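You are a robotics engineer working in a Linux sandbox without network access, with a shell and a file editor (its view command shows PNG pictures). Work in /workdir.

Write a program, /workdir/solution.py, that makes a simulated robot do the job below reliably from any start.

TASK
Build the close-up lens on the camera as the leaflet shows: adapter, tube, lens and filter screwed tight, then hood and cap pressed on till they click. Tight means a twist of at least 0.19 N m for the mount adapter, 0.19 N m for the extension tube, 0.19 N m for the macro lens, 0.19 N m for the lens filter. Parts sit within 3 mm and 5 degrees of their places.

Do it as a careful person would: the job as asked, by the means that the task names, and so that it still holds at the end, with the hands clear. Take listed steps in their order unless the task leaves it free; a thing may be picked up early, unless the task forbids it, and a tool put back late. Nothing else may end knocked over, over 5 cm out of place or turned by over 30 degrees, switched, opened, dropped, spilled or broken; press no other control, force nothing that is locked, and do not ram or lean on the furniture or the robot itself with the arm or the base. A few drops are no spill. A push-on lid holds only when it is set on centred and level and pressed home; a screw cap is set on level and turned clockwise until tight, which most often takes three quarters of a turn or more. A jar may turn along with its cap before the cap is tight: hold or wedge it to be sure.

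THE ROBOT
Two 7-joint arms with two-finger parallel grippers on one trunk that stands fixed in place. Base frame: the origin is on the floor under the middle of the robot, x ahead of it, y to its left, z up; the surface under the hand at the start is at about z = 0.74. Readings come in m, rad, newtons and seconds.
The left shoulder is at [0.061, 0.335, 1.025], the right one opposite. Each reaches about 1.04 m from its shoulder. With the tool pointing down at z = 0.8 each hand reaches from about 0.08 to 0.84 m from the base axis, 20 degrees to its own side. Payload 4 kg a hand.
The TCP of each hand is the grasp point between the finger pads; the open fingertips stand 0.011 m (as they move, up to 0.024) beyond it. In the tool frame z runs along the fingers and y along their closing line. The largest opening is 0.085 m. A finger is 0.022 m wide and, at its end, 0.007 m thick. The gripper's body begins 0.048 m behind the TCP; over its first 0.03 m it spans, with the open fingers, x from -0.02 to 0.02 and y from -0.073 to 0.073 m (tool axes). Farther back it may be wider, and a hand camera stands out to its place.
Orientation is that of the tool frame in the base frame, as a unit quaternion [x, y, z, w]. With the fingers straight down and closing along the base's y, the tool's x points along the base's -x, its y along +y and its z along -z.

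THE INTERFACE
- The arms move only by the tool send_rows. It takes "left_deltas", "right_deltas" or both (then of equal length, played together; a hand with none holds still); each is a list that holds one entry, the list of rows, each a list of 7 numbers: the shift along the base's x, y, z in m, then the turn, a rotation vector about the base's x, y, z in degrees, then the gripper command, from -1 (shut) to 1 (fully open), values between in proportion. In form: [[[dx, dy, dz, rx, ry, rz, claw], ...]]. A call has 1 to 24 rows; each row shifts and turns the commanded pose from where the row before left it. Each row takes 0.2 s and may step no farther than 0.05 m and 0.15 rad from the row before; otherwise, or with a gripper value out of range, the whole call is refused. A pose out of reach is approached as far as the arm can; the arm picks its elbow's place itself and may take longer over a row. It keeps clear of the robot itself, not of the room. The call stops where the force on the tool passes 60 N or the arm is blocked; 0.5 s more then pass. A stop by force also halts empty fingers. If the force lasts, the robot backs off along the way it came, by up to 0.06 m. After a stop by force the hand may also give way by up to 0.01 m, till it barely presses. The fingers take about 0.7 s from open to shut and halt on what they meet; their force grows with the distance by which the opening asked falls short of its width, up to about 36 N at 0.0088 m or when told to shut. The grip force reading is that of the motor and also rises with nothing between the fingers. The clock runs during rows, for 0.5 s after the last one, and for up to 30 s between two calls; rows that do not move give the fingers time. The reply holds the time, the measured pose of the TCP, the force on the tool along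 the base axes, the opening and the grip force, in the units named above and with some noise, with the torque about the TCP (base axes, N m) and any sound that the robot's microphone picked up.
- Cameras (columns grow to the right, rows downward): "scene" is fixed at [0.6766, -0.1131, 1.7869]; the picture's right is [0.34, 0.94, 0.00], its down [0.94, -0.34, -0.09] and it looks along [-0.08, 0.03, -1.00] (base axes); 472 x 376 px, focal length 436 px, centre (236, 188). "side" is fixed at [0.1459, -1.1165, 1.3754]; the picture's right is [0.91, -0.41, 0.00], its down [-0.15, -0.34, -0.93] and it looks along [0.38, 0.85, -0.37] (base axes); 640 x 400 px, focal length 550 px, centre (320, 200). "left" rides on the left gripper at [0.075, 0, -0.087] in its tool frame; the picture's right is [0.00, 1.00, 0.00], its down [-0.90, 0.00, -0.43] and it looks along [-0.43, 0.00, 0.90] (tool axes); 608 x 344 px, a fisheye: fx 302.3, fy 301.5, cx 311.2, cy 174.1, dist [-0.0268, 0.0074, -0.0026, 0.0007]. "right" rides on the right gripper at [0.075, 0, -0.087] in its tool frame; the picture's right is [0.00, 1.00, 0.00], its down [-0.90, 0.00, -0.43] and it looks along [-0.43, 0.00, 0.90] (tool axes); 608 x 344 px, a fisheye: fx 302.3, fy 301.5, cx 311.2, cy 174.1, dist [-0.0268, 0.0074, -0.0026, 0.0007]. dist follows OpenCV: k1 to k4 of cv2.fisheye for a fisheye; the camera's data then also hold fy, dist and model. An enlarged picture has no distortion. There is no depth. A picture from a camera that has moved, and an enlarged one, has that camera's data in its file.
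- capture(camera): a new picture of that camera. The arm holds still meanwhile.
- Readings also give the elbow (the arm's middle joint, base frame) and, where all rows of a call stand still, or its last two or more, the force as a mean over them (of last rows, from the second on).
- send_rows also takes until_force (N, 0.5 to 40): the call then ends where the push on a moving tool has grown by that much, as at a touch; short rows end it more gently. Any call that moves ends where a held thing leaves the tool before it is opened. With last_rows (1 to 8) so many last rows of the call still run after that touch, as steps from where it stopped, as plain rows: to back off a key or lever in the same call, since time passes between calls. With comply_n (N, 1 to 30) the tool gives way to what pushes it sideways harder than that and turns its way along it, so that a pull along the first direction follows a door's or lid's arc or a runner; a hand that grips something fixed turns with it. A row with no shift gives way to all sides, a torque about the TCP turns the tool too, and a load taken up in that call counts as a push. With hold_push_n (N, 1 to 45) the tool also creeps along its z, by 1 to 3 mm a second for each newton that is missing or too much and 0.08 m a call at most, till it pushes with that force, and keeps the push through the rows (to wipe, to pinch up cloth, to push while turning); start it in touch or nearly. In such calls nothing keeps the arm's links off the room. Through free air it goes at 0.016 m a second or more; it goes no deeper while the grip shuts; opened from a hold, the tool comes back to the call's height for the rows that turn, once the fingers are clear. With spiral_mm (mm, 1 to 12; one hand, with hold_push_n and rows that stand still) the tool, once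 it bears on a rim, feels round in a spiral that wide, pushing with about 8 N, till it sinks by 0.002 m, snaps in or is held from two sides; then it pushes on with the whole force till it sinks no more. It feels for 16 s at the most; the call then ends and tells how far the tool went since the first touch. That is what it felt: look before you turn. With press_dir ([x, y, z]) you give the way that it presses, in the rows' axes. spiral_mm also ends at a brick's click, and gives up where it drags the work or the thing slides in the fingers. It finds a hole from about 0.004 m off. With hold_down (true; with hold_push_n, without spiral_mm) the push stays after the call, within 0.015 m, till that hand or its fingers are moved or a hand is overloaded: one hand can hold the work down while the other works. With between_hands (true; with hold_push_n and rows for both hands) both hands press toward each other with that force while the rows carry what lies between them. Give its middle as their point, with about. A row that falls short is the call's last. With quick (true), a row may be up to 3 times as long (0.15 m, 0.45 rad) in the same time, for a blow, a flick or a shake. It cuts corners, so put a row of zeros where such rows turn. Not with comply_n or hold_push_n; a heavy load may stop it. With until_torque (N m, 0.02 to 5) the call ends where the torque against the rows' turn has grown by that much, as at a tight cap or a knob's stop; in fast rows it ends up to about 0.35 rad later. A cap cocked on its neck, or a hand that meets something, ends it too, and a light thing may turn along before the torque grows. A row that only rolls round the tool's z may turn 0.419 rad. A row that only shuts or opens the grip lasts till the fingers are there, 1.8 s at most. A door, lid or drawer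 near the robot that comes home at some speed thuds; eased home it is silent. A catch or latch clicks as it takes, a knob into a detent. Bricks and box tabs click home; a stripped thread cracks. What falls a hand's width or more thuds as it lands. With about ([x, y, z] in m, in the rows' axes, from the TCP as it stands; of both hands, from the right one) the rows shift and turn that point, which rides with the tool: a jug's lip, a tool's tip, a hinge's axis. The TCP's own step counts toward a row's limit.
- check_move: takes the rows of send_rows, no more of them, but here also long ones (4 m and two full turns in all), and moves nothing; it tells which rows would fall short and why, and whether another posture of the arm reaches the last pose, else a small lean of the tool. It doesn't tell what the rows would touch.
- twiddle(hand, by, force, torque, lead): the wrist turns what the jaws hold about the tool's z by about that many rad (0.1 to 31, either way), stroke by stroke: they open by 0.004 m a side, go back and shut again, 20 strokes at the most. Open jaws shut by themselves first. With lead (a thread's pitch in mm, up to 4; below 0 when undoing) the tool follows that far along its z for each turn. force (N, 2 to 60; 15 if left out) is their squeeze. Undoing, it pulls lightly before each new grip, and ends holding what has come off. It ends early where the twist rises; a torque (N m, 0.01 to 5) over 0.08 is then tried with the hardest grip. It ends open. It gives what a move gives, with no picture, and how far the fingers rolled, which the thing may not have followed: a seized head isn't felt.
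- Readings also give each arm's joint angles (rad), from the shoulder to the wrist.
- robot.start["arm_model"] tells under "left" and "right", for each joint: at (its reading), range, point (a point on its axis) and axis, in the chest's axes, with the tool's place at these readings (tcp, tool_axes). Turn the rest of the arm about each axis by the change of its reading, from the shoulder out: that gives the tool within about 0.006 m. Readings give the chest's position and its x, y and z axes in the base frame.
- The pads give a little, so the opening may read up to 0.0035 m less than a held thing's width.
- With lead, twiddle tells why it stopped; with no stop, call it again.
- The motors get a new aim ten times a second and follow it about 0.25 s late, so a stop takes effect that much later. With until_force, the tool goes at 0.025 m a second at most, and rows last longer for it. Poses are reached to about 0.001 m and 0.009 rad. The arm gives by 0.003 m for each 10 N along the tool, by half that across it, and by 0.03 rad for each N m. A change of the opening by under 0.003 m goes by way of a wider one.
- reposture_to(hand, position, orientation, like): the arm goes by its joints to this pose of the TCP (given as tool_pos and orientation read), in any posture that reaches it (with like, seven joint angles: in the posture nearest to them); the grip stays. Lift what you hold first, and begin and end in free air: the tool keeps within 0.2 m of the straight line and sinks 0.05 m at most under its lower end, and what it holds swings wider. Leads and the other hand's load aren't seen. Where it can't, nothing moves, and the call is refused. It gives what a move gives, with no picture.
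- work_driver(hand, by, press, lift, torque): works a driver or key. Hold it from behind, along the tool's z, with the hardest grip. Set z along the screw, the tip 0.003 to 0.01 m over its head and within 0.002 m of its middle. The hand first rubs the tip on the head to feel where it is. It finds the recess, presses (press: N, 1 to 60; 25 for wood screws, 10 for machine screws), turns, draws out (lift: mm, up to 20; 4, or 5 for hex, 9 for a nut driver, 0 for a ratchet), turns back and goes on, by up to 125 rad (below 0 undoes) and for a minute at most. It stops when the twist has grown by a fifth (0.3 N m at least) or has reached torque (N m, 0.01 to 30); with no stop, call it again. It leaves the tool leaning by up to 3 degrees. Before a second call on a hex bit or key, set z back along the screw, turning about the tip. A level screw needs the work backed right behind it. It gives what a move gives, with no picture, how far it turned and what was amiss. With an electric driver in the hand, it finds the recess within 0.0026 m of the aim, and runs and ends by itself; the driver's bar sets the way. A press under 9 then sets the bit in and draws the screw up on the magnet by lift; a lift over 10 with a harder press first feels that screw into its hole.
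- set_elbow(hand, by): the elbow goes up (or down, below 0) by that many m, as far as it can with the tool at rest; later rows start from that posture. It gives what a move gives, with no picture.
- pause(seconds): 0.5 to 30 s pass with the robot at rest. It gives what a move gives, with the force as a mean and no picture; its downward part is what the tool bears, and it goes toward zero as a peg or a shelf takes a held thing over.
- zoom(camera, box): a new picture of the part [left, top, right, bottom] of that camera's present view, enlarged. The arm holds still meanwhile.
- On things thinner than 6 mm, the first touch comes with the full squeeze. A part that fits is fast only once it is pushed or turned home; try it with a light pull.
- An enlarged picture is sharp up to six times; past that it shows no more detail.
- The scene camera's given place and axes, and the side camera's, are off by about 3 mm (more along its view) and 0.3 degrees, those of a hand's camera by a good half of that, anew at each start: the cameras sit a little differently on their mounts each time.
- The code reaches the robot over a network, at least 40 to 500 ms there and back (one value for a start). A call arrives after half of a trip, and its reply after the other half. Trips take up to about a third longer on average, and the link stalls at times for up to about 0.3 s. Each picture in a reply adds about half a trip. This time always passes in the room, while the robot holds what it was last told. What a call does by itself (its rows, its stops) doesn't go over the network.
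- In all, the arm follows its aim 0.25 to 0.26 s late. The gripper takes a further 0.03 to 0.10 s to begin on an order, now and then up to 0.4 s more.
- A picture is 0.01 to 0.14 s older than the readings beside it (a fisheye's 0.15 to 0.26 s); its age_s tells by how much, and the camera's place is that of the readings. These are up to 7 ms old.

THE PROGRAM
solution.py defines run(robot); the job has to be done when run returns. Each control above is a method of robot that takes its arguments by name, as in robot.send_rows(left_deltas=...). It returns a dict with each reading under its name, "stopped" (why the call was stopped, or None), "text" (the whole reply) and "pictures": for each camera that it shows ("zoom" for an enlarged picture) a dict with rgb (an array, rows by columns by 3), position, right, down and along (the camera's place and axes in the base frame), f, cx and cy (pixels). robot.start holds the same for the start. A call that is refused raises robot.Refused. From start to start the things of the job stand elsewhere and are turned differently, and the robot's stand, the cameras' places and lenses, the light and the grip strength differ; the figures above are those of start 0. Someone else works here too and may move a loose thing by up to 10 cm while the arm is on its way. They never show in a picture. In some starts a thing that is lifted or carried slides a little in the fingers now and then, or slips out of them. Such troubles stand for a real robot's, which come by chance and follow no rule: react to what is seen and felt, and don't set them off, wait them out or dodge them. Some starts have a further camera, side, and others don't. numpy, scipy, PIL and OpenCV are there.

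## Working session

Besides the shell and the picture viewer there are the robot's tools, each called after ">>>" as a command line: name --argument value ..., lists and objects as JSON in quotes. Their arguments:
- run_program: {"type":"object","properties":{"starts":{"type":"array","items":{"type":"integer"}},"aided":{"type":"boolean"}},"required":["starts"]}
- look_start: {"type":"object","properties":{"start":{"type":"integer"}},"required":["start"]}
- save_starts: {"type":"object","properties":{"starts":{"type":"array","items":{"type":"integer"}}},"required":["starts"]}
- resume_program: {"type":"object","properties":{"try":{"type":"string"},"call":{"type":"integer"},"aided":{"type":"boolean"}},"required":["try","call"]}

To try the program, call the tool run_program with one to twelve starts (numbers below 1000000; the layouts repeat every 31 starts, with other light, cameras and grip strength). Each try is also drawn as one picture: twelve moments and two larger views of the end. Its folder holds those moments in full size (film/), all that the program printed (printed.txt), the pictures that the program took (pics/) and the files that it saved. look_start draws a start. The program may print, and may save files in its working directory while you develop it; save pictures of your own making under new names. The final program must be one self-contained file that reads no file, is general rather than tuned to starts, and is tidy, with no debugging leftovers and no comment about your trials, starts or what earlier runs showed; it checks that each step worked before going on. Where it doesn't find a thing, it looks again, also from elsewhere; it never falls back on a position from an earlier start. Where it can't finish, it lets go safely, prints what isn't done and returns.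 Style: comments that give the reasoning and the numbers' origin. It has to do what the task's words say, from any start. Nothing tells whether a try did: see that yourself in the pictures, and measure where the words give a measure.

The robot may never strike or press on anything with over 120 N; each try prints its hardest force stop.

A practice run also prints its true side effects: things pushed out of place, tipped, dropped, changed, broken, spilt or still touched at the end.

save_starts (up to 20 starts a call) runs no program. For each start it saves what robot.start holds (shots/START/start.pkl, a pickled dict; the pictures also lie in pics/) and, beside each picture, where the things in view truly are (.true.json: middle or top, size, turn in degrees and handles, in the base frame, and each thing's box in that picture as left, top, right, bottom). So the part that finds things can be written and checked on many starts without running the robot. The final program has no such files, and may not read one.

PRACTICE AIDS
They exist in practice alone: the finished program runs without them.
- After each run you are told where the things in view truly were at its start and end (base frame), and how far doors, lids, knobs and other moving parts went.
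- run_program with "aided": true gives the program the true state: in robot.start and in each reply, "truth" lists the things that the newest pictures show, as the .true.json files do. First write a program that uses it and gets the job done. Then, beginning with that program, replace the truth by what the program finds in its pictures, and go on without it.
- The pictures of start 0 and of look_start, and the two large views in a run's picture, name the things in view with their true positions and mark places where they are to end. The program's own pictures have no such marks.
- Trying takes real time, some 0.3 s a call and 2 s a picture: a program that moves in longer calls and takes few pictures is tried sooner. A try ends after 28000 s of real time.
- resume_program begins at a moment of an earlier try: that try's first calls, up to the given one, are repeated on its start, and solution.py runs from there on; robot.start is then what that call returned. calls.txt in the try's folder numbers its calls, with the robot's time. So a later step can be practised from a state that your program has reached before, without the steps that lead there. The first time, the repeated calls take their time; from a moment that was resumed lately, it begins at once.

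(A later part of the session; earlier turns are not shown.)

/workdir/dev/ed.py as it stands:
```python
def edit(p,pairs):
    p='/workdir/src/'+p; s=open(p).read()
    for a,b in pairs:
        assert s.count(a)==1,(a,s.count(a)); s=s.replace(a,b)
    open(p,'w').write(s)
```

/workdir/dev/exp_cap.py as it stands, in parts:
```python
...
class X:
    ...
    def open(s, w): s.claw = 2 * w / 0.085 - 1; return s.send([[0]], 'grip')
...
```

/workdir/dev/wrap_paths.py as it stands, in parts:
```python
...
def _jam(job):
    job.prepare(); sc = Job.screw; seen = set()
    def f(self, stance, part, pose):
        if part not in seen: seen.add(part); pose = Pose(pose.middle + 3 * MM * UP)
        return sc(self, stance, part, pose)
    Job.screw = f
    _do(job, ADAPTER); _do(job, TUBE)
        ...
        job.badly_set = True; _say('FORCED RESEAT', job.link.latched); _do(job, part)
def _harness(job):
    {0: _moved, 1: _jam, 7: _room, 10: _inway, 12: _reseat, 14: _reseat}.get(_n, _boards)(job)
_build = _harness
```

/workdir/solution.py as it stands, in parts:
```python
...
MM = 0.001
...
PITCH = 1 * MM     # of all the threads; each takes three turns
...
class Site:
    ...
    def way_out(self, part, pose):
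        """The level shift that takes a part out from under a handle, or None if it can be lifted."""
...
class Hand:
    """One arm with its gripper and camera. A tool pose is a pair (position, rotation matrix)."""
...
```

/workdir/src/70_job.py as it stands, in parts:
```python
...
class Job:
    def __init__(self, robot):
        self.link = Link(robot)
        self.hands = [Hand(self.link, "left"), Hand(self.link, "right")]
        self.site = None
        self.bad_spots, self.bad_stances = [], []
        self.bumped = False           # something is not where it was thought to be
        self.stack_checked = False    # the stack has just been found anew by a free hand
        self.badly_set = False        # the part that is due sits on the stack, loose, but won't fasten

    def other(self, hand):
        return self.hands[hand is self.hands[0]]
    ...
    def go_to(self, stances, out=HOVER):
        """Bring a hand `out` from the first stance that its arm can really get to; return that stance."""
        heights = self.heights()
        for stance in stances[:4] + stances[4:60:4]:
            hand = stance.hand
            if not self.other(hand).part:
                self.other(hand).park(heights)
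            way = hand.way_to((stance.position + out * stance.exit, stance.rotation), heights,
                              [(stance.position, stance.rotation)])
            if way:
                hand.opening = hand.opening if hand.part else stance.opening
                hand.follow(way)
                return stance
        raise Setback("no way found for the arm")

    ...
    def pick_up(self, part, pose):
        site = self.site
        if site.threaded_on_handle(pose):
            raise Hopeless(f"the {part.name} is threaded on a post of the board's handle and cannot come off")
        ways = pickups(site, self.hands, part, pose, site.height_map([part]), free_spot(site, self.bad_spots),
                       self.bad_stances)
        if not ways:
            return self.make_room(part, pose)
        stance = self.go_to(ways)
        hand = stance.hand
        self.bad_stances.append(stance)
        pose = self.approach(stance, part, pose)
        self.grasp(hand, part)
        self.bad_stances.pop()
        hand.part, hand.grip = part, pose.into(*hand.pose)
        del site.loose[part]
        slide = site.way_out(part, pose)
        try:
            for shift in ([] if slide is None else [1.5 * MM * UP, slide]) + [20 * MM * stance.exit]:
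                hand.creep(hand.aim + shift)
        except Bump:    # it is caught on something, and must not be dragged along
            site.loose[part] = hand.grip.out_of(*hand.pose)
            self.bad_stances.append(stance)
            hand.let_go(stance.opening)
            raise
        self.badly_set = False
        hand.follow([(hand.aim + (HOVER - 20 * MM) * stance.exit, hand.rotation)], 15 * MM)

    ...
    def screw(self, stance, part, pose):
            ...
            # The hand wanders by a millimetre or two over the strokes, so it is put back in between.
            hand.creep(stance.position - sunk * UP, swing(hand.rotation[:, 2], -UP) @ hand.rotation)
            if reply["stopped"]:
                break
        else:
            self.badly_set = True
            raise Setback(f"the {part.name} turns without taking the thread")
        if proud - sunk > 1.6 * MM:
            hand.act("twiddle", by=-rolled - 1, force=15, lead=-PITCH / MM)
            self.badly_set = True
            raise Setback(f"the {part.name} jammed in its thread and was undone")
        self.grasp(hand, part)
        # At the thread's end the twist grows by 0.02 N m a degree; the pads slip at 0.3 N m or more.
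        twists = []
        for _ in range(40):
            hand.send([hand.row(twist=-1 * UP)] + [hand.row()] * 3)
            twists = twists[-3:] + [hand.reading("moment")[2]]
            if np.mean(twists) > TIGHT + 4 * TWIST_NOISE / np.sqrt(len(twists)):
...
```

```bash
cd /workdir && awk '/SHIFTED/{f=1} f' runs/021_start0/log.txt | grep -v go_to | grep -v " \. [lr] " | cut -c1-200 | head -90
```

```text
 166.2  SHIFTED
 166.2  > deliver  right
 166.2   > measure_grip  right
 166.2    = fit adapter (541.7 -139.3 825.5 tilt 0.4 az -82) [pic27] 0.002 4 -> ((541.9 -138.6 825.0 tilt 0.2 az -174) 0.794) TRUE [ 541 -139  826] tilt 0 
 166.2   = measure_grip -> True  
 166.2   = deliveries  right adapter (-0.6 1.0 17.6 tilt 179.2 az -29) [0.431 0.   ]  -> (0.04136 stack (666.8 -99.2 803.7 tilt 0.0 az 0) [30: St(right c0.0 p[667 -98 821] tilt1 roll201 o74)]) TRUE [ 
 173.2   > set_in  St(right c0.0 p[667 -98 821] tilt1 roll201 o74)
 173.2    > measure_grip  right
 173.2     = fit adapter (639.3 -33.7 867.9 tilt 0.2 az 116) [pic28] 0.002 4 -> ((640.2 -31.8 868.5 tilt 0.4 az 121) 0.8557) TRUE [639 -33 869] tilt 0 
 173.2     = best_of <generator object Job.measure_grip.<locals>.<genexpr> at 0x7ff5c84f2a40> -> ((640.2 -31.8 868.5 tilt 0.4 az 114) 0.8771)  3s
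 173.2    = measure_grip -> True  3s
 173.2    = best_of <generator object Job.stack_in.<locals>.<genexpr> at 0x7ff5c857d800> -> ((668.6 -97.9 795.2 tilt 0.6 az 63) 0.0805)  
 173.2    > find_stack_anew 
 181.6     board (376, 472, 3) (array([ 0.649, -0.08 ]), -0.10866546630859375) [0.65, -0.07, 0.761]
 181.6     board (376, 472, 3) (array([ 0.649, -0.079]), -0.158203125) [0.65, -0.07, 0.761]
 186.6     board (608, 608, 3) (array([ 0.648, -0.071]), 0.10030990093946457) [0.65, -0.07, 0.761]
 202.8     = best_of <generator object Job.stack_in.<locals>.<genexpr> at 0x7ff5c857da80> -> ((646.5 -70.1 795.2 tilt 0.1 az -58) 0.9757)  2s
 202.8  > deliver  right
 202.8   > measure_grip  right
 202.8    = fit adapter (348.3 -448.6 1060.9 tilt 0.8 az 132) [pic35] 0.002 4 -> ((349.9 -448.9 1061.0 tilt 0.6 az 135) 0.7876) TRUE [ 349 -449 1061] tilt 1 
 202.8    = best_of <generator object Job.measure_grip.<locals>.<genexpr> at 0x7ff5c84f2940> -> ((349.9 -448.9 1061.1 tilt 0.6 az 135) 0.8104)  3s
 202.8   = measure_grip -> True  3s
 202.8   = deliveries  right adapter (0.0 0.7 16.8 tilt 179.3 az -45) [ 0.456 -0.04 ]  -> (0.03541 stack (646.5 -70.1 803.7 tilt 0.0 az 0) [30: St(right c0.0 p[646 -70 821] tilt1 roll204 o74)]) TRUE [
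 218.7   > set_in  St(right c0.0 p[646 -70 821] tilt1 roll204 o74)
 218.7    > measure_grip  right
 218.7     = fit adapter (618.3 -6.5 869.3 tilt 0.2 az 168) [pic36] 0.002 4 -> ((618.7 -4.7 869.2 tilt 0.1 az 133) 0.848) TRUE [618  -6 870] tilt 0 
 218.7     = best_of <generator object Job.measure_grip.<locals>.<genexpr> at 0x7ff5c84f2940> -> ((618.6 -4.7 869.0 tilt 0.1 az 138) 0.8677)  3s
 218.7    = measure_grip -> True  3s
 218.7    = best_of <generator object Job.stack_in.<locals>.<genexpr> at 0x7ff5c857da80> -> ((646.9 -68.9 795.2 tilt 0.2 az 89) 0.7934)  
 218.7    > set_down  St(right c0.0 p[646 -70 821] tilt1 roll204 o74) (646.9 -68.9 803.7 tilt 0.0 az 0)
 234.4  > locate  adapter
 234.4   > inspect  adapter (646.8 -69.3 803.1 tilt 0.1 az 31)
 246.3    = search  [adapter] [pic38, pic39] [ 0.6   -0.116] [ 0.694 -0.022] 0.00035 -> {adapter:((646.6 -69.7 803.2 tilt 0.3 az 58) 0.7826)}  3s
 246.3          adapter (646.6 -69.7 803.2 tilt 0.3 az 58) 0.78 TRUE [646 -70 804] tilt 0
 246.3    = settle  adapter [(646.8 -69.3 803.1 tilt 0.1 az 31)] [pic38, pic39] 0.00035 -> ((646.6 -69.7 803.2 tilt 0.2 az 68) 0.7826) TRUE [646 -70 804] tilt 0 
 246.3    = best_of [((646.6 -69.7 803.2 tilt 0.3 az 58), np.float64(0.7826000611202166)), ((646.6 -69.7 803.2 tilt 0.2 az 68), np.float64(0.7826053261593457))] -> ((646.6 -69.7 803.2 tilt 0.2 az 68) 
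 246.3    = fit adapter (646.6 -69.7 803.2 tilt 0.2 az 68) [pic38, pic39] 0.0015 3 -> ((646.6 -69.7 803.2 tilt 0.2 az 61) 0.7608) TRUE [646 -70 804] tilt 0 
 246.3   = inspect -> (646.6 -69.7 803.2 tilt 0.2 az 61) TRUE [646 -70 804] tilt 0 5s
 246.3  = locate -> (646.6 -69.7 803.2 tilt 0.2 az 61) TRUE [646 -70 804] tilt 0 5s
 246.3  > fasten  adapter (646.6 -69.7 803.2 tilt 0.2 az 61)
 246.3   > stand_over  adapter (646.6 -69.7 803.2 tilt 0.2 az 61) 0.00836 0.07
 254.0    > approach  St(right c3.9 p[647 -70 822] tilt0 roll164 o70) adapter (646.6 -69.7 803.2 tilt 0.2 az 61)
 254.0     = fit adapter (646.6 -69.7 803.2 tilt 0.2 az 61) [pic40] [0.002, 0.002, 0.0003] 1 -> ((646.9 -69.5 803.4 tilt 0.4 az -171) 0.8403) TRUE [646 -70 804] tilt 0 
 257.4     = fit adapter (646.9 -69.5 803.4 tilt 0.4 az -171) [pic41] [0.002, 0.002, 0.0003] 1 -> ((646.6 -69.8 803.0 tilt 0.5 az -159) 0.7745) TRUE [646 -70 804] tilt 0 
 259.2    = approach -> (646.6 -69.8 803.0 tilt 0.5 az -159) TRUE [646 -70 804] tilt 0 
 259.2   = stand_over -> St(right c3.9 p[647 -70 822] tilt0 roll164 o70) TRUE [646 -70 804] tilt 0 
 259.2   > screw  St(right c3.9 p[647 -70 822] tilt0 roll164 o70) adapter (646.6 -69.7 803.2 tilt 0.2 az 61)
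 367.7   > locate  adapter
 367.7    > inspect  adapter (646.6 -69.7 803.2 tilt 0.2 az 61)
 378.0     = search  [adapter] [pic42, pic43] [ 0.6   -0.117] [ 0.694 -0.023] 0.00035 -> {adapter:((646.5 -68.7 800.6 tilt 0.4 az 15) 0.7604)}  2s
 378.0           adapter (646.5 -68.7 800.6 tilt 0.4 az 15) 0.76 TRUE [646 -69 801] tilt 0
 378.0     = settle  adapter [(646.6 -69.7 803.2 tilt 0.2 az 61)] [pic42, pic43] 0.00035 -> ((646.5 -68.7 800.6 tilt 0.4 az 16) 0.7609) TRUE [646 -69 801] tilt 0 
 378.0     = best_of [((646.5 -68.7 800.6 tilt 0.4 az 15), np.float64(0.7604370868335647)), ((646.5 -68.7 800.6 tilt 0.4 az 16), np.float64(0.760858103410696))] -> ((646.5 -68.7 800.6 tilt 0.4 az 16) 
 378.0     = fit adapter (646.5 -68.7 800.6 tilt 0.4 az 16) [pic42, pic43] 0.0015 3 -> ((646.5 -68.7 800.6 tilt 0.5 az 18) 0.7161) TRUE [646 -69 801] tilt 0 
 378.0    = inspect -> (646.5 -68.7 800.6 tilt 0.5 az 18) TRUE [646 -69 801] tilt 0 4s
 378.0   = locate -> (646.5 -68.7 800.6 tilt 0.5 az 18) TRUE [646 -69 801] tilt 0 4s
 378.0  BUILT adapter
 378.0  > locate  tube
 378.0   > inspect  tube (654.3 174.1 767.0 tilt 0.2 az -44)
 397.9    = search  [tube, lens, hood] [pic44, pic45] [0.607 0.127] [0.701 0.221] 0.00035 -> {tube:((654.0 174.7 766.8 tilt 0.1 az -33) 0.7895)}  5s
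 397.9          tube (654.0 174.7 766.8 tilt 0.1 az -33) 0.79 TRUE [654 175 767] tilt 0
 397.9    = settle  tube [(654.3 174.1 767.0 tilt 0.2 az -44)] [pic44, pic45] 0.00035 -> ((654.0 174.7 766.9 tilt 0.2 az -28) 0.7773) TRUE [654 175 767] tilt 0 
 397.9    = best_of [((654.0 174.7 766.8 tilt 0.1 az -33), np.float64(0.7894682401598244)), ((654.0 174.7 766.9 tilt 0.2 az -28), np.float64(0.777283666855841))] -> ((654.0 174.7 766.8 tilt 0.1 az -33
 397.9    = fit tube (654.0 174.7 766.8 tilt 0.1 az -33) [pic44, pic45] 0.0015 3 -> ((654.0 174.7 766.8 tilt 0.1 az -20) 0.7545) TRUE [654 175 767] tilt 0 
 397.9   = inspect -> (654.0 174.7 766.8 tilt 0.1 az -20) TRUE [654 175 767] tilt 0 7s
 397.9  = locate -> (654.0 174.7 766.8 tilt 0.1 az -20) TRUE [654 175 767] tilt 0 7s
 397.9  > pick_up  tube (654.0 174.7 766.8 tilt 0.1 az -20)
 397.9   = pickups  [left, right] tube (654.0 174.7 766.8 tilt 0.1 az -20)  [ 0.456 -0.04 ] [] -> [84: St(left c1.6 p[653 177 781] tilt7 roll117 o68)] TRUE [654 175 767] tilt 0 2s
 410.6   > approach  St(left c1.6 p[653 177 781] tilt7 roll117 o68) tube (654.0 174.7 766.8 tilt 0.1 az -20)
 410.6    = fit tube (654.0 174.7 766.8 tilt 0.1 az -20) [pic46] [0.002, 0.002, 0.0003] 1 -> ((654.2 174.5 767.0 tilt 0.0 az -69) 0.8455) TRUE [654 175 767] tilt 0 
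 414.9    = fit tube (654.2 174.5 767.0 tilt 0.0 az -69) [pic47] [0.002, 0.002, 0.0003] 1 -> ((654.4 174.9 767.4 tilt 0.1 az 137) 0.8113) TRUE [654 175 767] tilt 0 
 414.9   = approach -> (654.4 174.9 767.4 tilt 0.1 az 137) TRUE [654 175 767] tilt 0 
 421.0  SHIFTED
 421.0  > deliver  left
 421.0   > measure_grip  left
 421.0    = fit tube (653.1 173.9 831.6 tilt 0.1 az 58) [pic48] 0.002 4 -> ((654.1 174.2 831.3 tilt 0.2 az 76) 0.886) TRUE [654 174 832] tilt 0 
 421.0   = measure_grip -> True  
 421.0   = deliveries  left tube (1.3 -0.4 15.5 tilt 173.2 az -0) [0.426 0.   ]  -> (0.339 stack (616.5 -48.7 824.7 tilt 0.0 az 0) [25: St(left c0.3 p[613 -49 840] tilt7 roll218 o68)]) TRUE [654 174 8
 426.6   > set_in  St(left c0.3 p[613 -49 840] tilt7 roll218 o68)
 426.6    > measure_grip  left
 426.6     = fit tube (589.7 19.7 888.3 tilt 0.1 az -143) [pic49] 0.002 4 -> ((589.5 19.1 888.6 tilt 0.1 az 43) 0.8939) TRUE [589  19 889] tilt 0 
 426.6    = measure_grip -> True  
 426.6    = best_of <generator object Job.stack_in.<locals>.<genexpr> at 0x7ff5c857d800> -> ((614.7 -46.3 800.8 tilt 0.1 az 88) 0.05363)  
 426.6    > find_stack_anew 
 432.9     board (376, 472, 3) (array([ 0.649, -0.079]), -0.1164398193359375) [0.65, -0.07, 0.761]
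 432.9     board (376, 472, 3) (array([ 0.649, -0.079]), -0.1257171630859375) [0.65, -0.07, 0.761]
 437.9     board (608, 608, 3) (array([ 0.648, -0.07 ]), 0.06829383224248886) [0.65, -0.07, 0.761]
 455.2     = best_of <generator object Job.stack_in.<locals>.<genexpr> at 0x7ff5c857da80> -> ((646.6 -68.6 800.6 tilt 0.1 az 3) 0.7788)  4s
 455.2  > deliver  left
 455.2   > measure_grip  left
```

```bash
cd /workdir && for s in 12 14; do echo == $s; awk '/FORCED/{f=1} f' runs/021_start$s/log.txt | grep -E "FORCED|reseat|heard|until_force': (10|3)|BUILT|> press|locate ->|!|JOB" | cut -c1-260; done; echo == 7; grep -E "make_room|REPOST|reposture|BUILT|!|deliveries|heard" runs/021_start7/log.txt | cut -c1-220; echo == 10; grep -E "PLACED|BUILT|!|deliveries|heard|locate ->|pickups" runs/021_start10/log.txt | cut -c1-200
```

```text
== 12
1033.8  FORCED RESEAT 1
1044.7  = locate -> (594.9 79.5 916.1 tilt 0.5 az 42) TRUE [596  80 916] tilt 0 3s
1044.7  > reseat  hood (594.9 79.5 916.1 tilt 0.5 az 42)
1059.9     . l 6 {'until_force': 10} [594.2  80.2 936.7] t0.4 F [ 1.5  1.8 -1. ] M [ 0.07 -0.05 -0.01] w53.9 j [ 0.8 -0.2  1.3  0.4] d [-0.8  0.4 -1.1]  heard=pop
1061.7     . l 10 {'until_force': 3} [594.6  80.5 934.4] t0.2 F [ 1.3  2.  -1.8] M [-0.04  0.04  0.04] w53.9 j [ 0.8 -0.2  1.3  0.4] d [-0.4  0.7  4.6] stopped in row 5 (left hand): the force on the tool changed by as much as w heard=snap
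1075.6  = locate -> (595.0 79.2 916.1 tilt 0.6 az 15) TRUE [596  80 916] tilt 0 3s
1075.6  BUILT hood
1095.8  = locate -> (636.6 -56.1 758.1 tilt 0.3 az 21) TRUE [637 -55 758] tilt 0 2s
1138.0       . l 15 {'until_force': 3} [597.1  80.1 954.4] t0.6 F [-0.3  0.8  1.2] M [0.02 0.   0.  ] w54.7 j [ 0.8 -0.4  1.4  2. ] d [0.2 0.  4. ] stopped in row 12 (left hand): the force on the tool changed by as much as 
1140.8  FORCED RESEAT 1
1151.9  = locate -> (595.1 79.2 934.8 tilt 0.4 az 75) TRUE [596  80 935] tilt 0 2s
1151.9  > reseat  cap (595.1 79.2 934.8 tilt 0.4 az 75)
1168.0     . l 6 {'until_force': 10} [596.1  79.3 957.9] t0.3 F [-0.4  0.5  0.1] M [-0.01  0.02 -0.04] w55.9 j [ 0.7 -0.1  1.4  0.4] d [0.4 0.1 0.3] 
1170.2     . l 11 {'until_force': 3} [595.7  79.5 954.2] t0.1 F [-0.2  0.2  0.3] M [ 0.03  0.01 -0.02] w55.9 j [ 0.7 -0.1  1.3  0.4] d [0.  0.3 4.6] stopped in row 8 (left hand): the force on the tool changed by as much as w
1183.8  = locate -> (594.8 79.2 935.0 tilt 0.4 az 87) TRUE [595  80 935] tilt 0 
1183.8   > press  cap (594.8 79.2 935.0 tilt 0.4 az 87)
1197.1      . l 12 {'until_force': 3} [594.8  79.6 965.8] t0.4 F [-0.4 -0.3  1.4] M [ 0.04  0.02 -0.01] w0.3 j [ 0.7 -0.2  1.4  0.4] d [-0.2  0.1  6.1] stopped in row 7 (left hand): the force on the tool changed by as much as w heard=snap
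1211.9   = locate -> (594.6 79.4 935.0 tilt 0.3 az 48) TRUE [595  80 935] tilt 0 2s
1211.9  BUILT cap
1211.9  JOB END 2 [adapter, tube, lens, filter, hood, cap]
== 14
1104.2  FORCED RESEAT 1
1115.7  = locate -> (595.7 80.4 915.5 tilt 0.1 az -150) TRUE [596  80 916] tilt 0 3s
1115.7  > reseat  hood (595.7 80.4 915.5 tilt 0.1 az -150)
1133.0     . l 7 {'until_force': 10} [595.5  80.2 937.8] t0.3 F [-0.2  0.3  0.1] M [ 0.01 -0.04  0.02] w54.2 j [ 0.8 -0.3  1.3  0.1] d [-0.1  0.3 -0.4]  heard=pop
1135.1     . l 10 {'until_force': 3} [595.5  80.5 933.8] t0.4 F [0.1 0.2 0.2] M [-0.02  0.03 -0.03] w54.2 j [ 0.8 -0.3  1.3  0.1] d [-0.1  0.6  3.6] stopped in row 7 (left hand): the force on the tool changed by as much as w heard=snap
1149.5  = locate -> (595.5 80.4 915.7 tilt 0.2 az -167) TRUE [596  80 916] tilt 0 3s
1149.5  BUILT hood
1171.4  = locate -> (498.2 -4.8 759.0 tilt 0.3 az 140) TRUE [498  -4 758] tilt 0 3s
1212.6       . l 15 {'until_force': 3} [596.4  81.1 955.4] t1.1 F [-0.5 -0.7  1. ] M [0.03 0.   0.02] w54.9 j [ 0.8 -0.7  1.4  1.9] d [0.4 0.3 4.4] stopped in row 12 (left hand): the force on the tool changed by as much as 
1215.7  FORCED RESEAT 1
1227.1  = locate -> (595.7 80.7 934.2 tilt 0.1 az -47) TRUE [596  81 935] tilt 0 2s
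1227.1  > reseat  cap (595.7 80.7 934.2 tilt 0.1 az -47)
1243.8     . l 7 {'until_force': 10} [596.4  81.1 957.4] t0.1 F [-0.5  0.8  0. ] M [-0.03  0.   -0.01] w55.6 j [ 0.8 -0.3  1.4  0.1] d [ 0.6  0.7 -0.6] 
1246.1     . l 10 {'until_force': 3} [596.1  80.2 954.1] t0.2 F [-0.6 -0.6  1.1] M [-0.02  0.04  0.03] w55.6 j [ 0.8 -0.3  1.4  0.1] d [ 0.3 -0.2  4.1] stopped in row 7 (left hand): the force on the tool changed by as much as w
1259.4  = locate -> (596.0 79.9 935.0 tilt 0.2 az 112) TRUE [596  80 935] tilt 0 2s
1259.4   > press  cap (596.0 79.9 935.0 tilt 0.2 az 112)
1275.6      . l 13 {'until_force': 3} [595.2  79.7 965.7] t0.1 F [-1.2 -0.8  0.8] M [0.03 0.01 0.04] w0.0 j [ 0.8 -0.3  1.4  0.3] d [-0.6 -0.2  5.7] stopped in row 8 (left hand): the force on the tool changed by as much as w
1277.8      . l 7 {'hold_push_n': 12} [595.3  79.8 964.4] t0.0 F [-2.8  1.7 12.5] M [0.11 0.14 0.05] w0.0 j [ 0.8 -0.3  1.4  0.3] d [ 0.1  0.1 -1.3]  heard=snap
1290.6   = locate -> (595.7 80.4 933.6 tilt 0.2 az -125) TRUE [596  80 934] tilt 0 2s
1290.6  BUILT cap
1290.6  JOB END 2 [adapter, tube, lens, filter, hood, cap]
== 7
 139.3   > make_room  adapter (636.7 -74.2 761.3 tilt 0.9 az -128)
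 184.1   = deliveries  left lens (0.2 0.1 14.1 tilt 179.5 az 54) [0.411 0.   ]  -> (5.023 table (411.3 0.0 771.5 tilt 0.0 az 0) [30: St(left c0.0 p[412   0 786] tilt0 roll63 o72)]) TRUE [543 -38 848] tilt 0 
 232.5   = deliveries  right adapter (-1.1 1.1 19.1 tilt 178.8 az 148) [ 0.456 -0.16 ]  -> (0.5467 stack (647.3 30.7 803.7 tilt 0.0 az 0) [30: St(right c0.5 p[646  30 823] tilt1 roll52 o74)]) TRUE [635 -75 825] tilt 0 
 408.7  BUILT adapter
 427.7    . l reposture_to {'position': [0.35, 0.45, 1.08]} [ 349.2  450.3 1080.4] t0.1 F [-0.3  0.  -0.2] M [ 0.   -0.01  0.03] w85.0 j [ 0.  -0.6  1.4  2. ] d  
 427.7  REPOSTURED [0.349 0.45  1.08 ]
 458.7   = deliveries  left tube (3.0 0.5 14.3 tilt 166.4 az 180) [ 0.455 -0.16 ]  -> (0.6794 stack (646.1 29.9 824.7 tilt 0.0 az 0) [18: St(left c0.7 p[646  29 839] tilt14 roll59 o68)]) TRUE [515 172 828] tilt 21 
 629.8  BUILT tube
== 10
 131.2  = locate -> (500.1 -232.8 749.9 tilt 0.5 az -0) TRUE [ 500 -232  749] tilt 0 48s
 131.2   = pickups  [left, right] adapter (500.1 -232.8 749.9 tilt 0.5 az -0)  [0.41 0.  ] [] -> [19: St(right c1.2 p[ 500 -233  767] tilt1 roll192 o74)] TRUE [ 500 -232  749] tilt 0 
 149.7   = deliveries  right adapter (0.6 1.0 17.4 tilt 179.4 az 169) [0.41 0.  ]  -> (0.02813 stack (646.1 -70.8 803.7 tilt 0.0 az 0) [30: St(right c0.0 p[646 -70 821] tilt1 roll204 o74)]) TRUE [ 502
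 176.8  = locate -> (645.6 -70.9 802.9 tilt 0.2 az 96) TRUE [646 -70 804] tilt 0 4s
 306.1   = locate -> (645.9 -71.0 800.7 tilt 0.2 az 73) TRUE [646 -70 801] tilt 0 4s
 306.1  BUILT adapter
 323.6  = locate -> (751.4 130.7 767.0 tilt 0.1 az -41) TRUE [752 131 766] tilt 0 7s
 323.6   = pickups  [left, right] hood (751.4 130.7 767.0 tilt 0.1 az -41)  [0.41 0.  ] [] -> [40: St(left c2.0 p[751 131 778] tilt14 roll149 o72)] TRUE [752 131 766] tilt 0 
 362.7  PLACED ON STACK hood
 377.8  = locate -> (759.9 -172.8 767.3 tilt 0.6 az -25) TRUE [ 760 -172  767] tilt 0 8s
 395.4  = locate -> (648.5 -70.7 825.1 tilt 0.2 az -176) TRUE [649 -70 826] tilt 0 7s
 395.4   = pickups  [left, right] hood (648.5 -70.7 825.1 tilt 0.2 az -176)  [0.41 0.  ] [] -> [24: St(right c5.6 p[648 -71 836] tilt0 roll204 o72)] TRUE [649 -70 826] tilt 0 6s
 423.9   = deliveries  right hood (0.4 0.8 10.8 tilt 179.5 az -108) [0.41 0.  ]  -> (5.025 table (409.9 0.0 755.5 tilt 0.0 az 0) [30: St(right c0.0 p[410  -1 766] tilt1 roll54 o72)]) TRUE [647 -69 892
 457.3  = locate -> (760.0 -172.6 767.8 tilt 0.3 az -3) TRUE [ 760 -172  767] tilt 0 8s
 457.3   = pickups  [left, right] tube (760.0 -172.6 767.8 tilt 0.3 az -3)  [ 0.41 -0.2 ] [] -> [94: St(right c1.4 p[ 758 -173  782] tilt7 roll183 o68)] TRUE [ 760 -172  767] tilt 0 
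 480.6   = deliveries  right tube (-2.2 0.9 30.5 tilt 173.2 az -3) [ 0.41 -0.2 ]  -> (0.3391 stack (645.9 -71.0 824.7 tilt 0.0 az 0) [29: St(right c0.3 p[644 -70 855] tilt7 roll207 o68)]) TRUE [ 759 -
 511.4  = locate -> (645.8 -70.6 824.3 tilt 0.0 az 89) TRUE [646 -69 825] tilt 0 8s
 650.5   = locate -> (646.0 -70.7 821.1 tilt 0.7 az -4) TRUE [646 -69 822] tilt 0 7s
 650.5  BUILT tube
 667.1  = locate -> (537.1 -149.9 758.1 tilt 0.2 az 177) TRUE [ 537 -149  758] tilt 0 2s
 667.1   = pickups  [left, right] cap (537.1 -149.9 758.1 tilt 0.2 az 177)  [ 0.41 -0.2 ] [] -> [48: St(right c2.4 p[ 536 -149  776] tilt7 roll70 o74)] TRUE [ 537 -149  758] tilt 0 
 704.1  PLACED ON STACK cap
 715.1  = locate -> (549.1 -51.7 782.6 tilt 0.0 az 106) TRUE [549 -51 782] tilt 0 5s
 729.9  = locate -> (650.0 -69.9 845.1 tilt 0.1 az 54) TRUE [650 -69 845] tilt 0 2s
 729.9   = pickups  [left, right] cap (650.0 -69.9 845.1 tilt 0.1 az 54)  [ 0.455 -0.16 ] [] -> [37: St(right c6.5 p[650 -70 863] tilt0 roll154 o74)] TRUE [650 -69 845] tilt 0 3s
 749.2   = deliveries  right cap (-0.7 0.7 16.9 tilt 177.4 az -126) [ 0.455 -0.16 ]  -> (5.631 table (455.0 -160.0 747.0 tilt 0.0 az 0) [30: St(right c0.6 p[ 456 -160  764] tilt3 roll197 o74)]) TRUE [
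 774.5  = locate -> (549.0 -51.9 782.4 tilt 0.1 az 96) TRUE [549 -51 782] tilt 0 4s
 774.5   = pickups  [left, right] lens (549.0 -51.9 782.4 tilt 0.1 az 96)  [0.41 0.12] [] -> [40: St(right c0.6 p[549 -52 795] tilt0 roll100 o72)] TRUE [549 -51 782] tilt 0 
 798.7   = deliveries  right lens (-0.7 -0.2 13.0 tilt 180.0 az -8) [0.41 0.12]  -> (0.0003641 stack (646.0 -70.7 868.1 tilt 0.0 az 0) [30: St(right c0.0 p[647 -71 881] tilt0 roll204 o72)]) TRUE [550 
 830.7  = locate -> (645.3 -70.9 867.7 tilt 0.1 az 118) TRUE [645 -70 868] tilt 0 5s
 960.3   = locate -> (645.4 -71.3 864.7 tilt 0.2 az -15) TRUE [645 -70 865] tilt 0 5s
 960.3  BUILT lens
```

```bash
cd /workdir && python3 - <<'E'
import sys; sys.path.insert(0,'dev')
from ed import edit
edit('70_job.py',[
('''        del site.loose[part]
        slide = site.way_out(part, pose)
''','''        del site.loose[part]
        self.badly_set = False    # if it won't come off the stack, it is in its thread and gets screwed on
        slide = site.way_out(part, pose)
'''),
('''            raise
        self.badly_set = False
        hand.follow''','''            raise
        hand.follow'''),
('''            hand.act("twiddle", by=-rolled - 1, force=15, lead=-PITCH / MM)
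''','''            for _ in range(2):    # one call ends after about a minute, or 14 rad
                hand.act("twiddle", by=-rolled / 2 - 0.5, force=15, lead=-PITCH / MM)
'''),
])
s=open('dev/wrap_paths.py').read()
s=s.replace("def _harness(job):\n    {0: _moved, 1: _jam, 7: _room, 10: _inway, 12: _reseat, 14: _reseat}.get(_n, _boards)(job)",
'''def _caught(job):
    act = Hand.act
    def f(self, control, **k):
        if k.get('by', 0) < 0: k['by'] *= 0.6
        return act(self, control, **k)
    Hand.act = f; _jam(job)
def _harness(job):
    {1: _jam, 7: _jam, 10: _caught, 12: _caught}[_n](job)''')
open('dev/wrap_paths.py','w').write(s)
E
python3 build.py wrap_paths && python3 -c "import ast;ast.parse(open('solution.py').read())"
```

```text
(no output)
```

>>> run_program --starts '[1,7,10,12]' --aided true

```text
start 1: the program ran to its end; ended at 1254 s after 316 calls; force stops 0; side effects: none; picture: runs/022_start1/film.png
truly, at the start (base frame, m): mount adapter middle [0.751, -0.221, 0.76], turned -90.0 degrees; extension tube middle [0.636, -0.256, 0.767], turned 137.0 degrees; macro lens middle [0.76, -0.075, 0.782], turned -151.0 degrees; lens filter middle [0.55, -0.045, 0.757], turned 23.0 degrees; lens hood middle [0.633, 0.109, 0.766], turned -172.0 degrees; hood cap middle [0.563, -0.424, 0.757], turned 154.0 degrees; yellow t-shirt middle [0.635, 0.46, 0.774]; studio camera middle [0.659, -0.108, 0.775], turned -90.0 degrees; lens parts board middle [0.65, -0.12, 0.761], turned -90.0 degrees
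truly, at the end (base frame, m): mount adapter middle [0.645, -0.12, 0.801], turned -63.0 degrees; extension tube middle [0.645, -0.12, 0.822], turned 137.0 degrees; macro lens middle [0.76, -0.075, 0.782], turned -151.0 degrees; lens filter middle [0.55, -0.045, 0.757], turned 23.0 degrees; lens hood middle [0.633, 0.109, 0.766], turned -172.0 degrees; hood cap middle [0.563, -0.428, 0.755], turned 152.0 degrees; yellow t-shirt middle [0.635, 0.46, 0.774]
Setback: the mount adapter jammed in its thread and was undone
Setback: the right hand met something
Setback: the extension tube jammed in its thread and was undone
Setback: the right hand met something

start 7: the program ran to its end; ended at 1401 s after 400 calls; force stops 0; side effects: none; picture: runs/022_start7/film.png
truly, at the start (base frame, m): mount adapter middle [0.635, -0.075, 0.76], turned 137.0 degrees; extension tube middle [0.514, 0.173, 0.763], turned 19.0 degrees; macro lens middle [0.543, -0.039, 0.782], turned 89.0 degrees; lens filter middle [0.78, 0.033, 0.754], turned -116.0 degrees; lens hood middle [0.551, 0.057, 0.766], turned 100.0 degrees; hood cap middle [0.721, -0.142, 0.758], turned -86.0 degrees; studio camera middle [0.659, 0.042, 0.775], turned -90.0 degrees; lens parts board middle [0.65, 0.03, 0.761], turned -90.0 degrees
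truly, at the end (base frame, m): mount adapter middle [0.647, 0.029, 0.801], turned 94.0 degrees; extension tube middle [0.647, 0.029, 0.822], turned -142.0 degrees; macro lens middle [0.543, -0.039, 0.782], turned 89.0 degrees; lens filter middle [0.783, 0.033, 0.753], turned -117.0 degrees; lens hood middle [0.551, 0.057, 0.766], turned 100.0 degrees; hood cap middle [0.721, -0.142, 0.758], turned -86.0 degrees; red t-shirt middle [0.644, -0.539, 0.774]; yellow t-shirt middle [0.635, 0.61, 0.774]
Setback: the mount adapter jammed in its thread and was undone
Setback: the left hand met something
Setback: the extension tube jammed in its thread and was undone
Setback: the left hand met something

start 10: the program ran to its end; ended at 1585 s after 559 calls; force stops 0; side effects: none; picture: runs/022_start10/film.png
truly, at the start (base frame, m): mount adapter middle [0.5, -0.232, 0.749], turned 91.0 degrees; extension tube middle [0.76, -0.172, 0.767], turned 47.0 degrees; macro lens middle [0.549, -0.051, 0.782], turned 111.0 degrees; lens filter middle [0.526, 0.204, 0.756], turned 106.0 degrees; lens hood middle [0.752, 0.131, 0.766], turned 25.0 degrees; hood cap middle [0.537, -0.149, 0.758], turned -34.0 degrees; studio camera middle [0.659, -0.058, 0.775], turned -90.0 degrees; lens parts board middle [0.65, -0.07, 0.761], turned -90.0 degrees
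truly, at the end (base frame, m): mount adapter middle [0.646, -0.07, 0.801], turned 84.0 degrees; extension tube middle [0.646, -0.07, 0.822], turned 43.0 degrees; macro lens middle [0.549, -0.051, 0.782], turned 111.0 degrees; lens filter middle [0.522, 0.204, 0.755], turned 106.0 degrees; lens hood middle [0.752, 0.131, 0.766], turned 25.0 degrees; hood cap middle [0.41, 0.0, 0.747], turned -104.0 degrees; yellow t-shirt middle [0.635, 0.51, 0.774]
Setback: the mount adapter jammed in its thread and was undone
Setback: the right hand met something
Setback: the extension tube jammed in its thread and was undone
Setback: the right hand met something

start 12: the program ran to its end; ended at 1384 s after 453 calls; force stops 0; side effects: none; picture: runs/022_start12/film.png
truly, at the start (base frame, m): mount adapter middle [0.467, -0.047, 0.756], turned 155.0 degrees; extension tube middle [0.743, 0.327, 0.759], turned -55.0 degrees; macro lens middle [0.453, -0.148, 0.776], turned -94.0 degrees; lens filter middle [0.589, 0.268, 0.757], turned 135.0 degrees; lens hood middle [0.707, 0.191, 0.766], turned 15.0 degrees; hood cap middle [0.637, -0.055, 0.758], turned 136.0 degrees; studio camera middle [0.609, 0.092, 0.775], turned -90.0 degrees; lens parts board middle [0.6, 0.08, 0.761], turned -90.0 degrees; red t-shirt middle [0.594, -0.489, 0.774]
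truly, at the end (base frame, m): mount adapter middle [0.596, 0.08, 0.801], turned 44.0 degrees; extension tube middle [0.596, 0.08, 0.822], turned -50.0 degrees; macro lens middle [0.452, -0.148, 0.775], turned -95.0 degrees; lens filter middle [0.589, 0.268, 0.757], turned 135.0 degrees; lens hood middle [0.707, 0.191, 0.766], turned 15.0 degrees; hood cap middle [0.637, -0.055, 0.758], turned 136.0 degrees; red t-shirt middle [0.594, -0.489, 0.774]; yellow t-shirt middle [0.585, 0.659, 0.774]
Setback: the mount adapter jammed in its thread and was undone
Setback: the left hand met something
Setback: the extension tube jammed in its thread and was undone
Setback: the left hand met something
```

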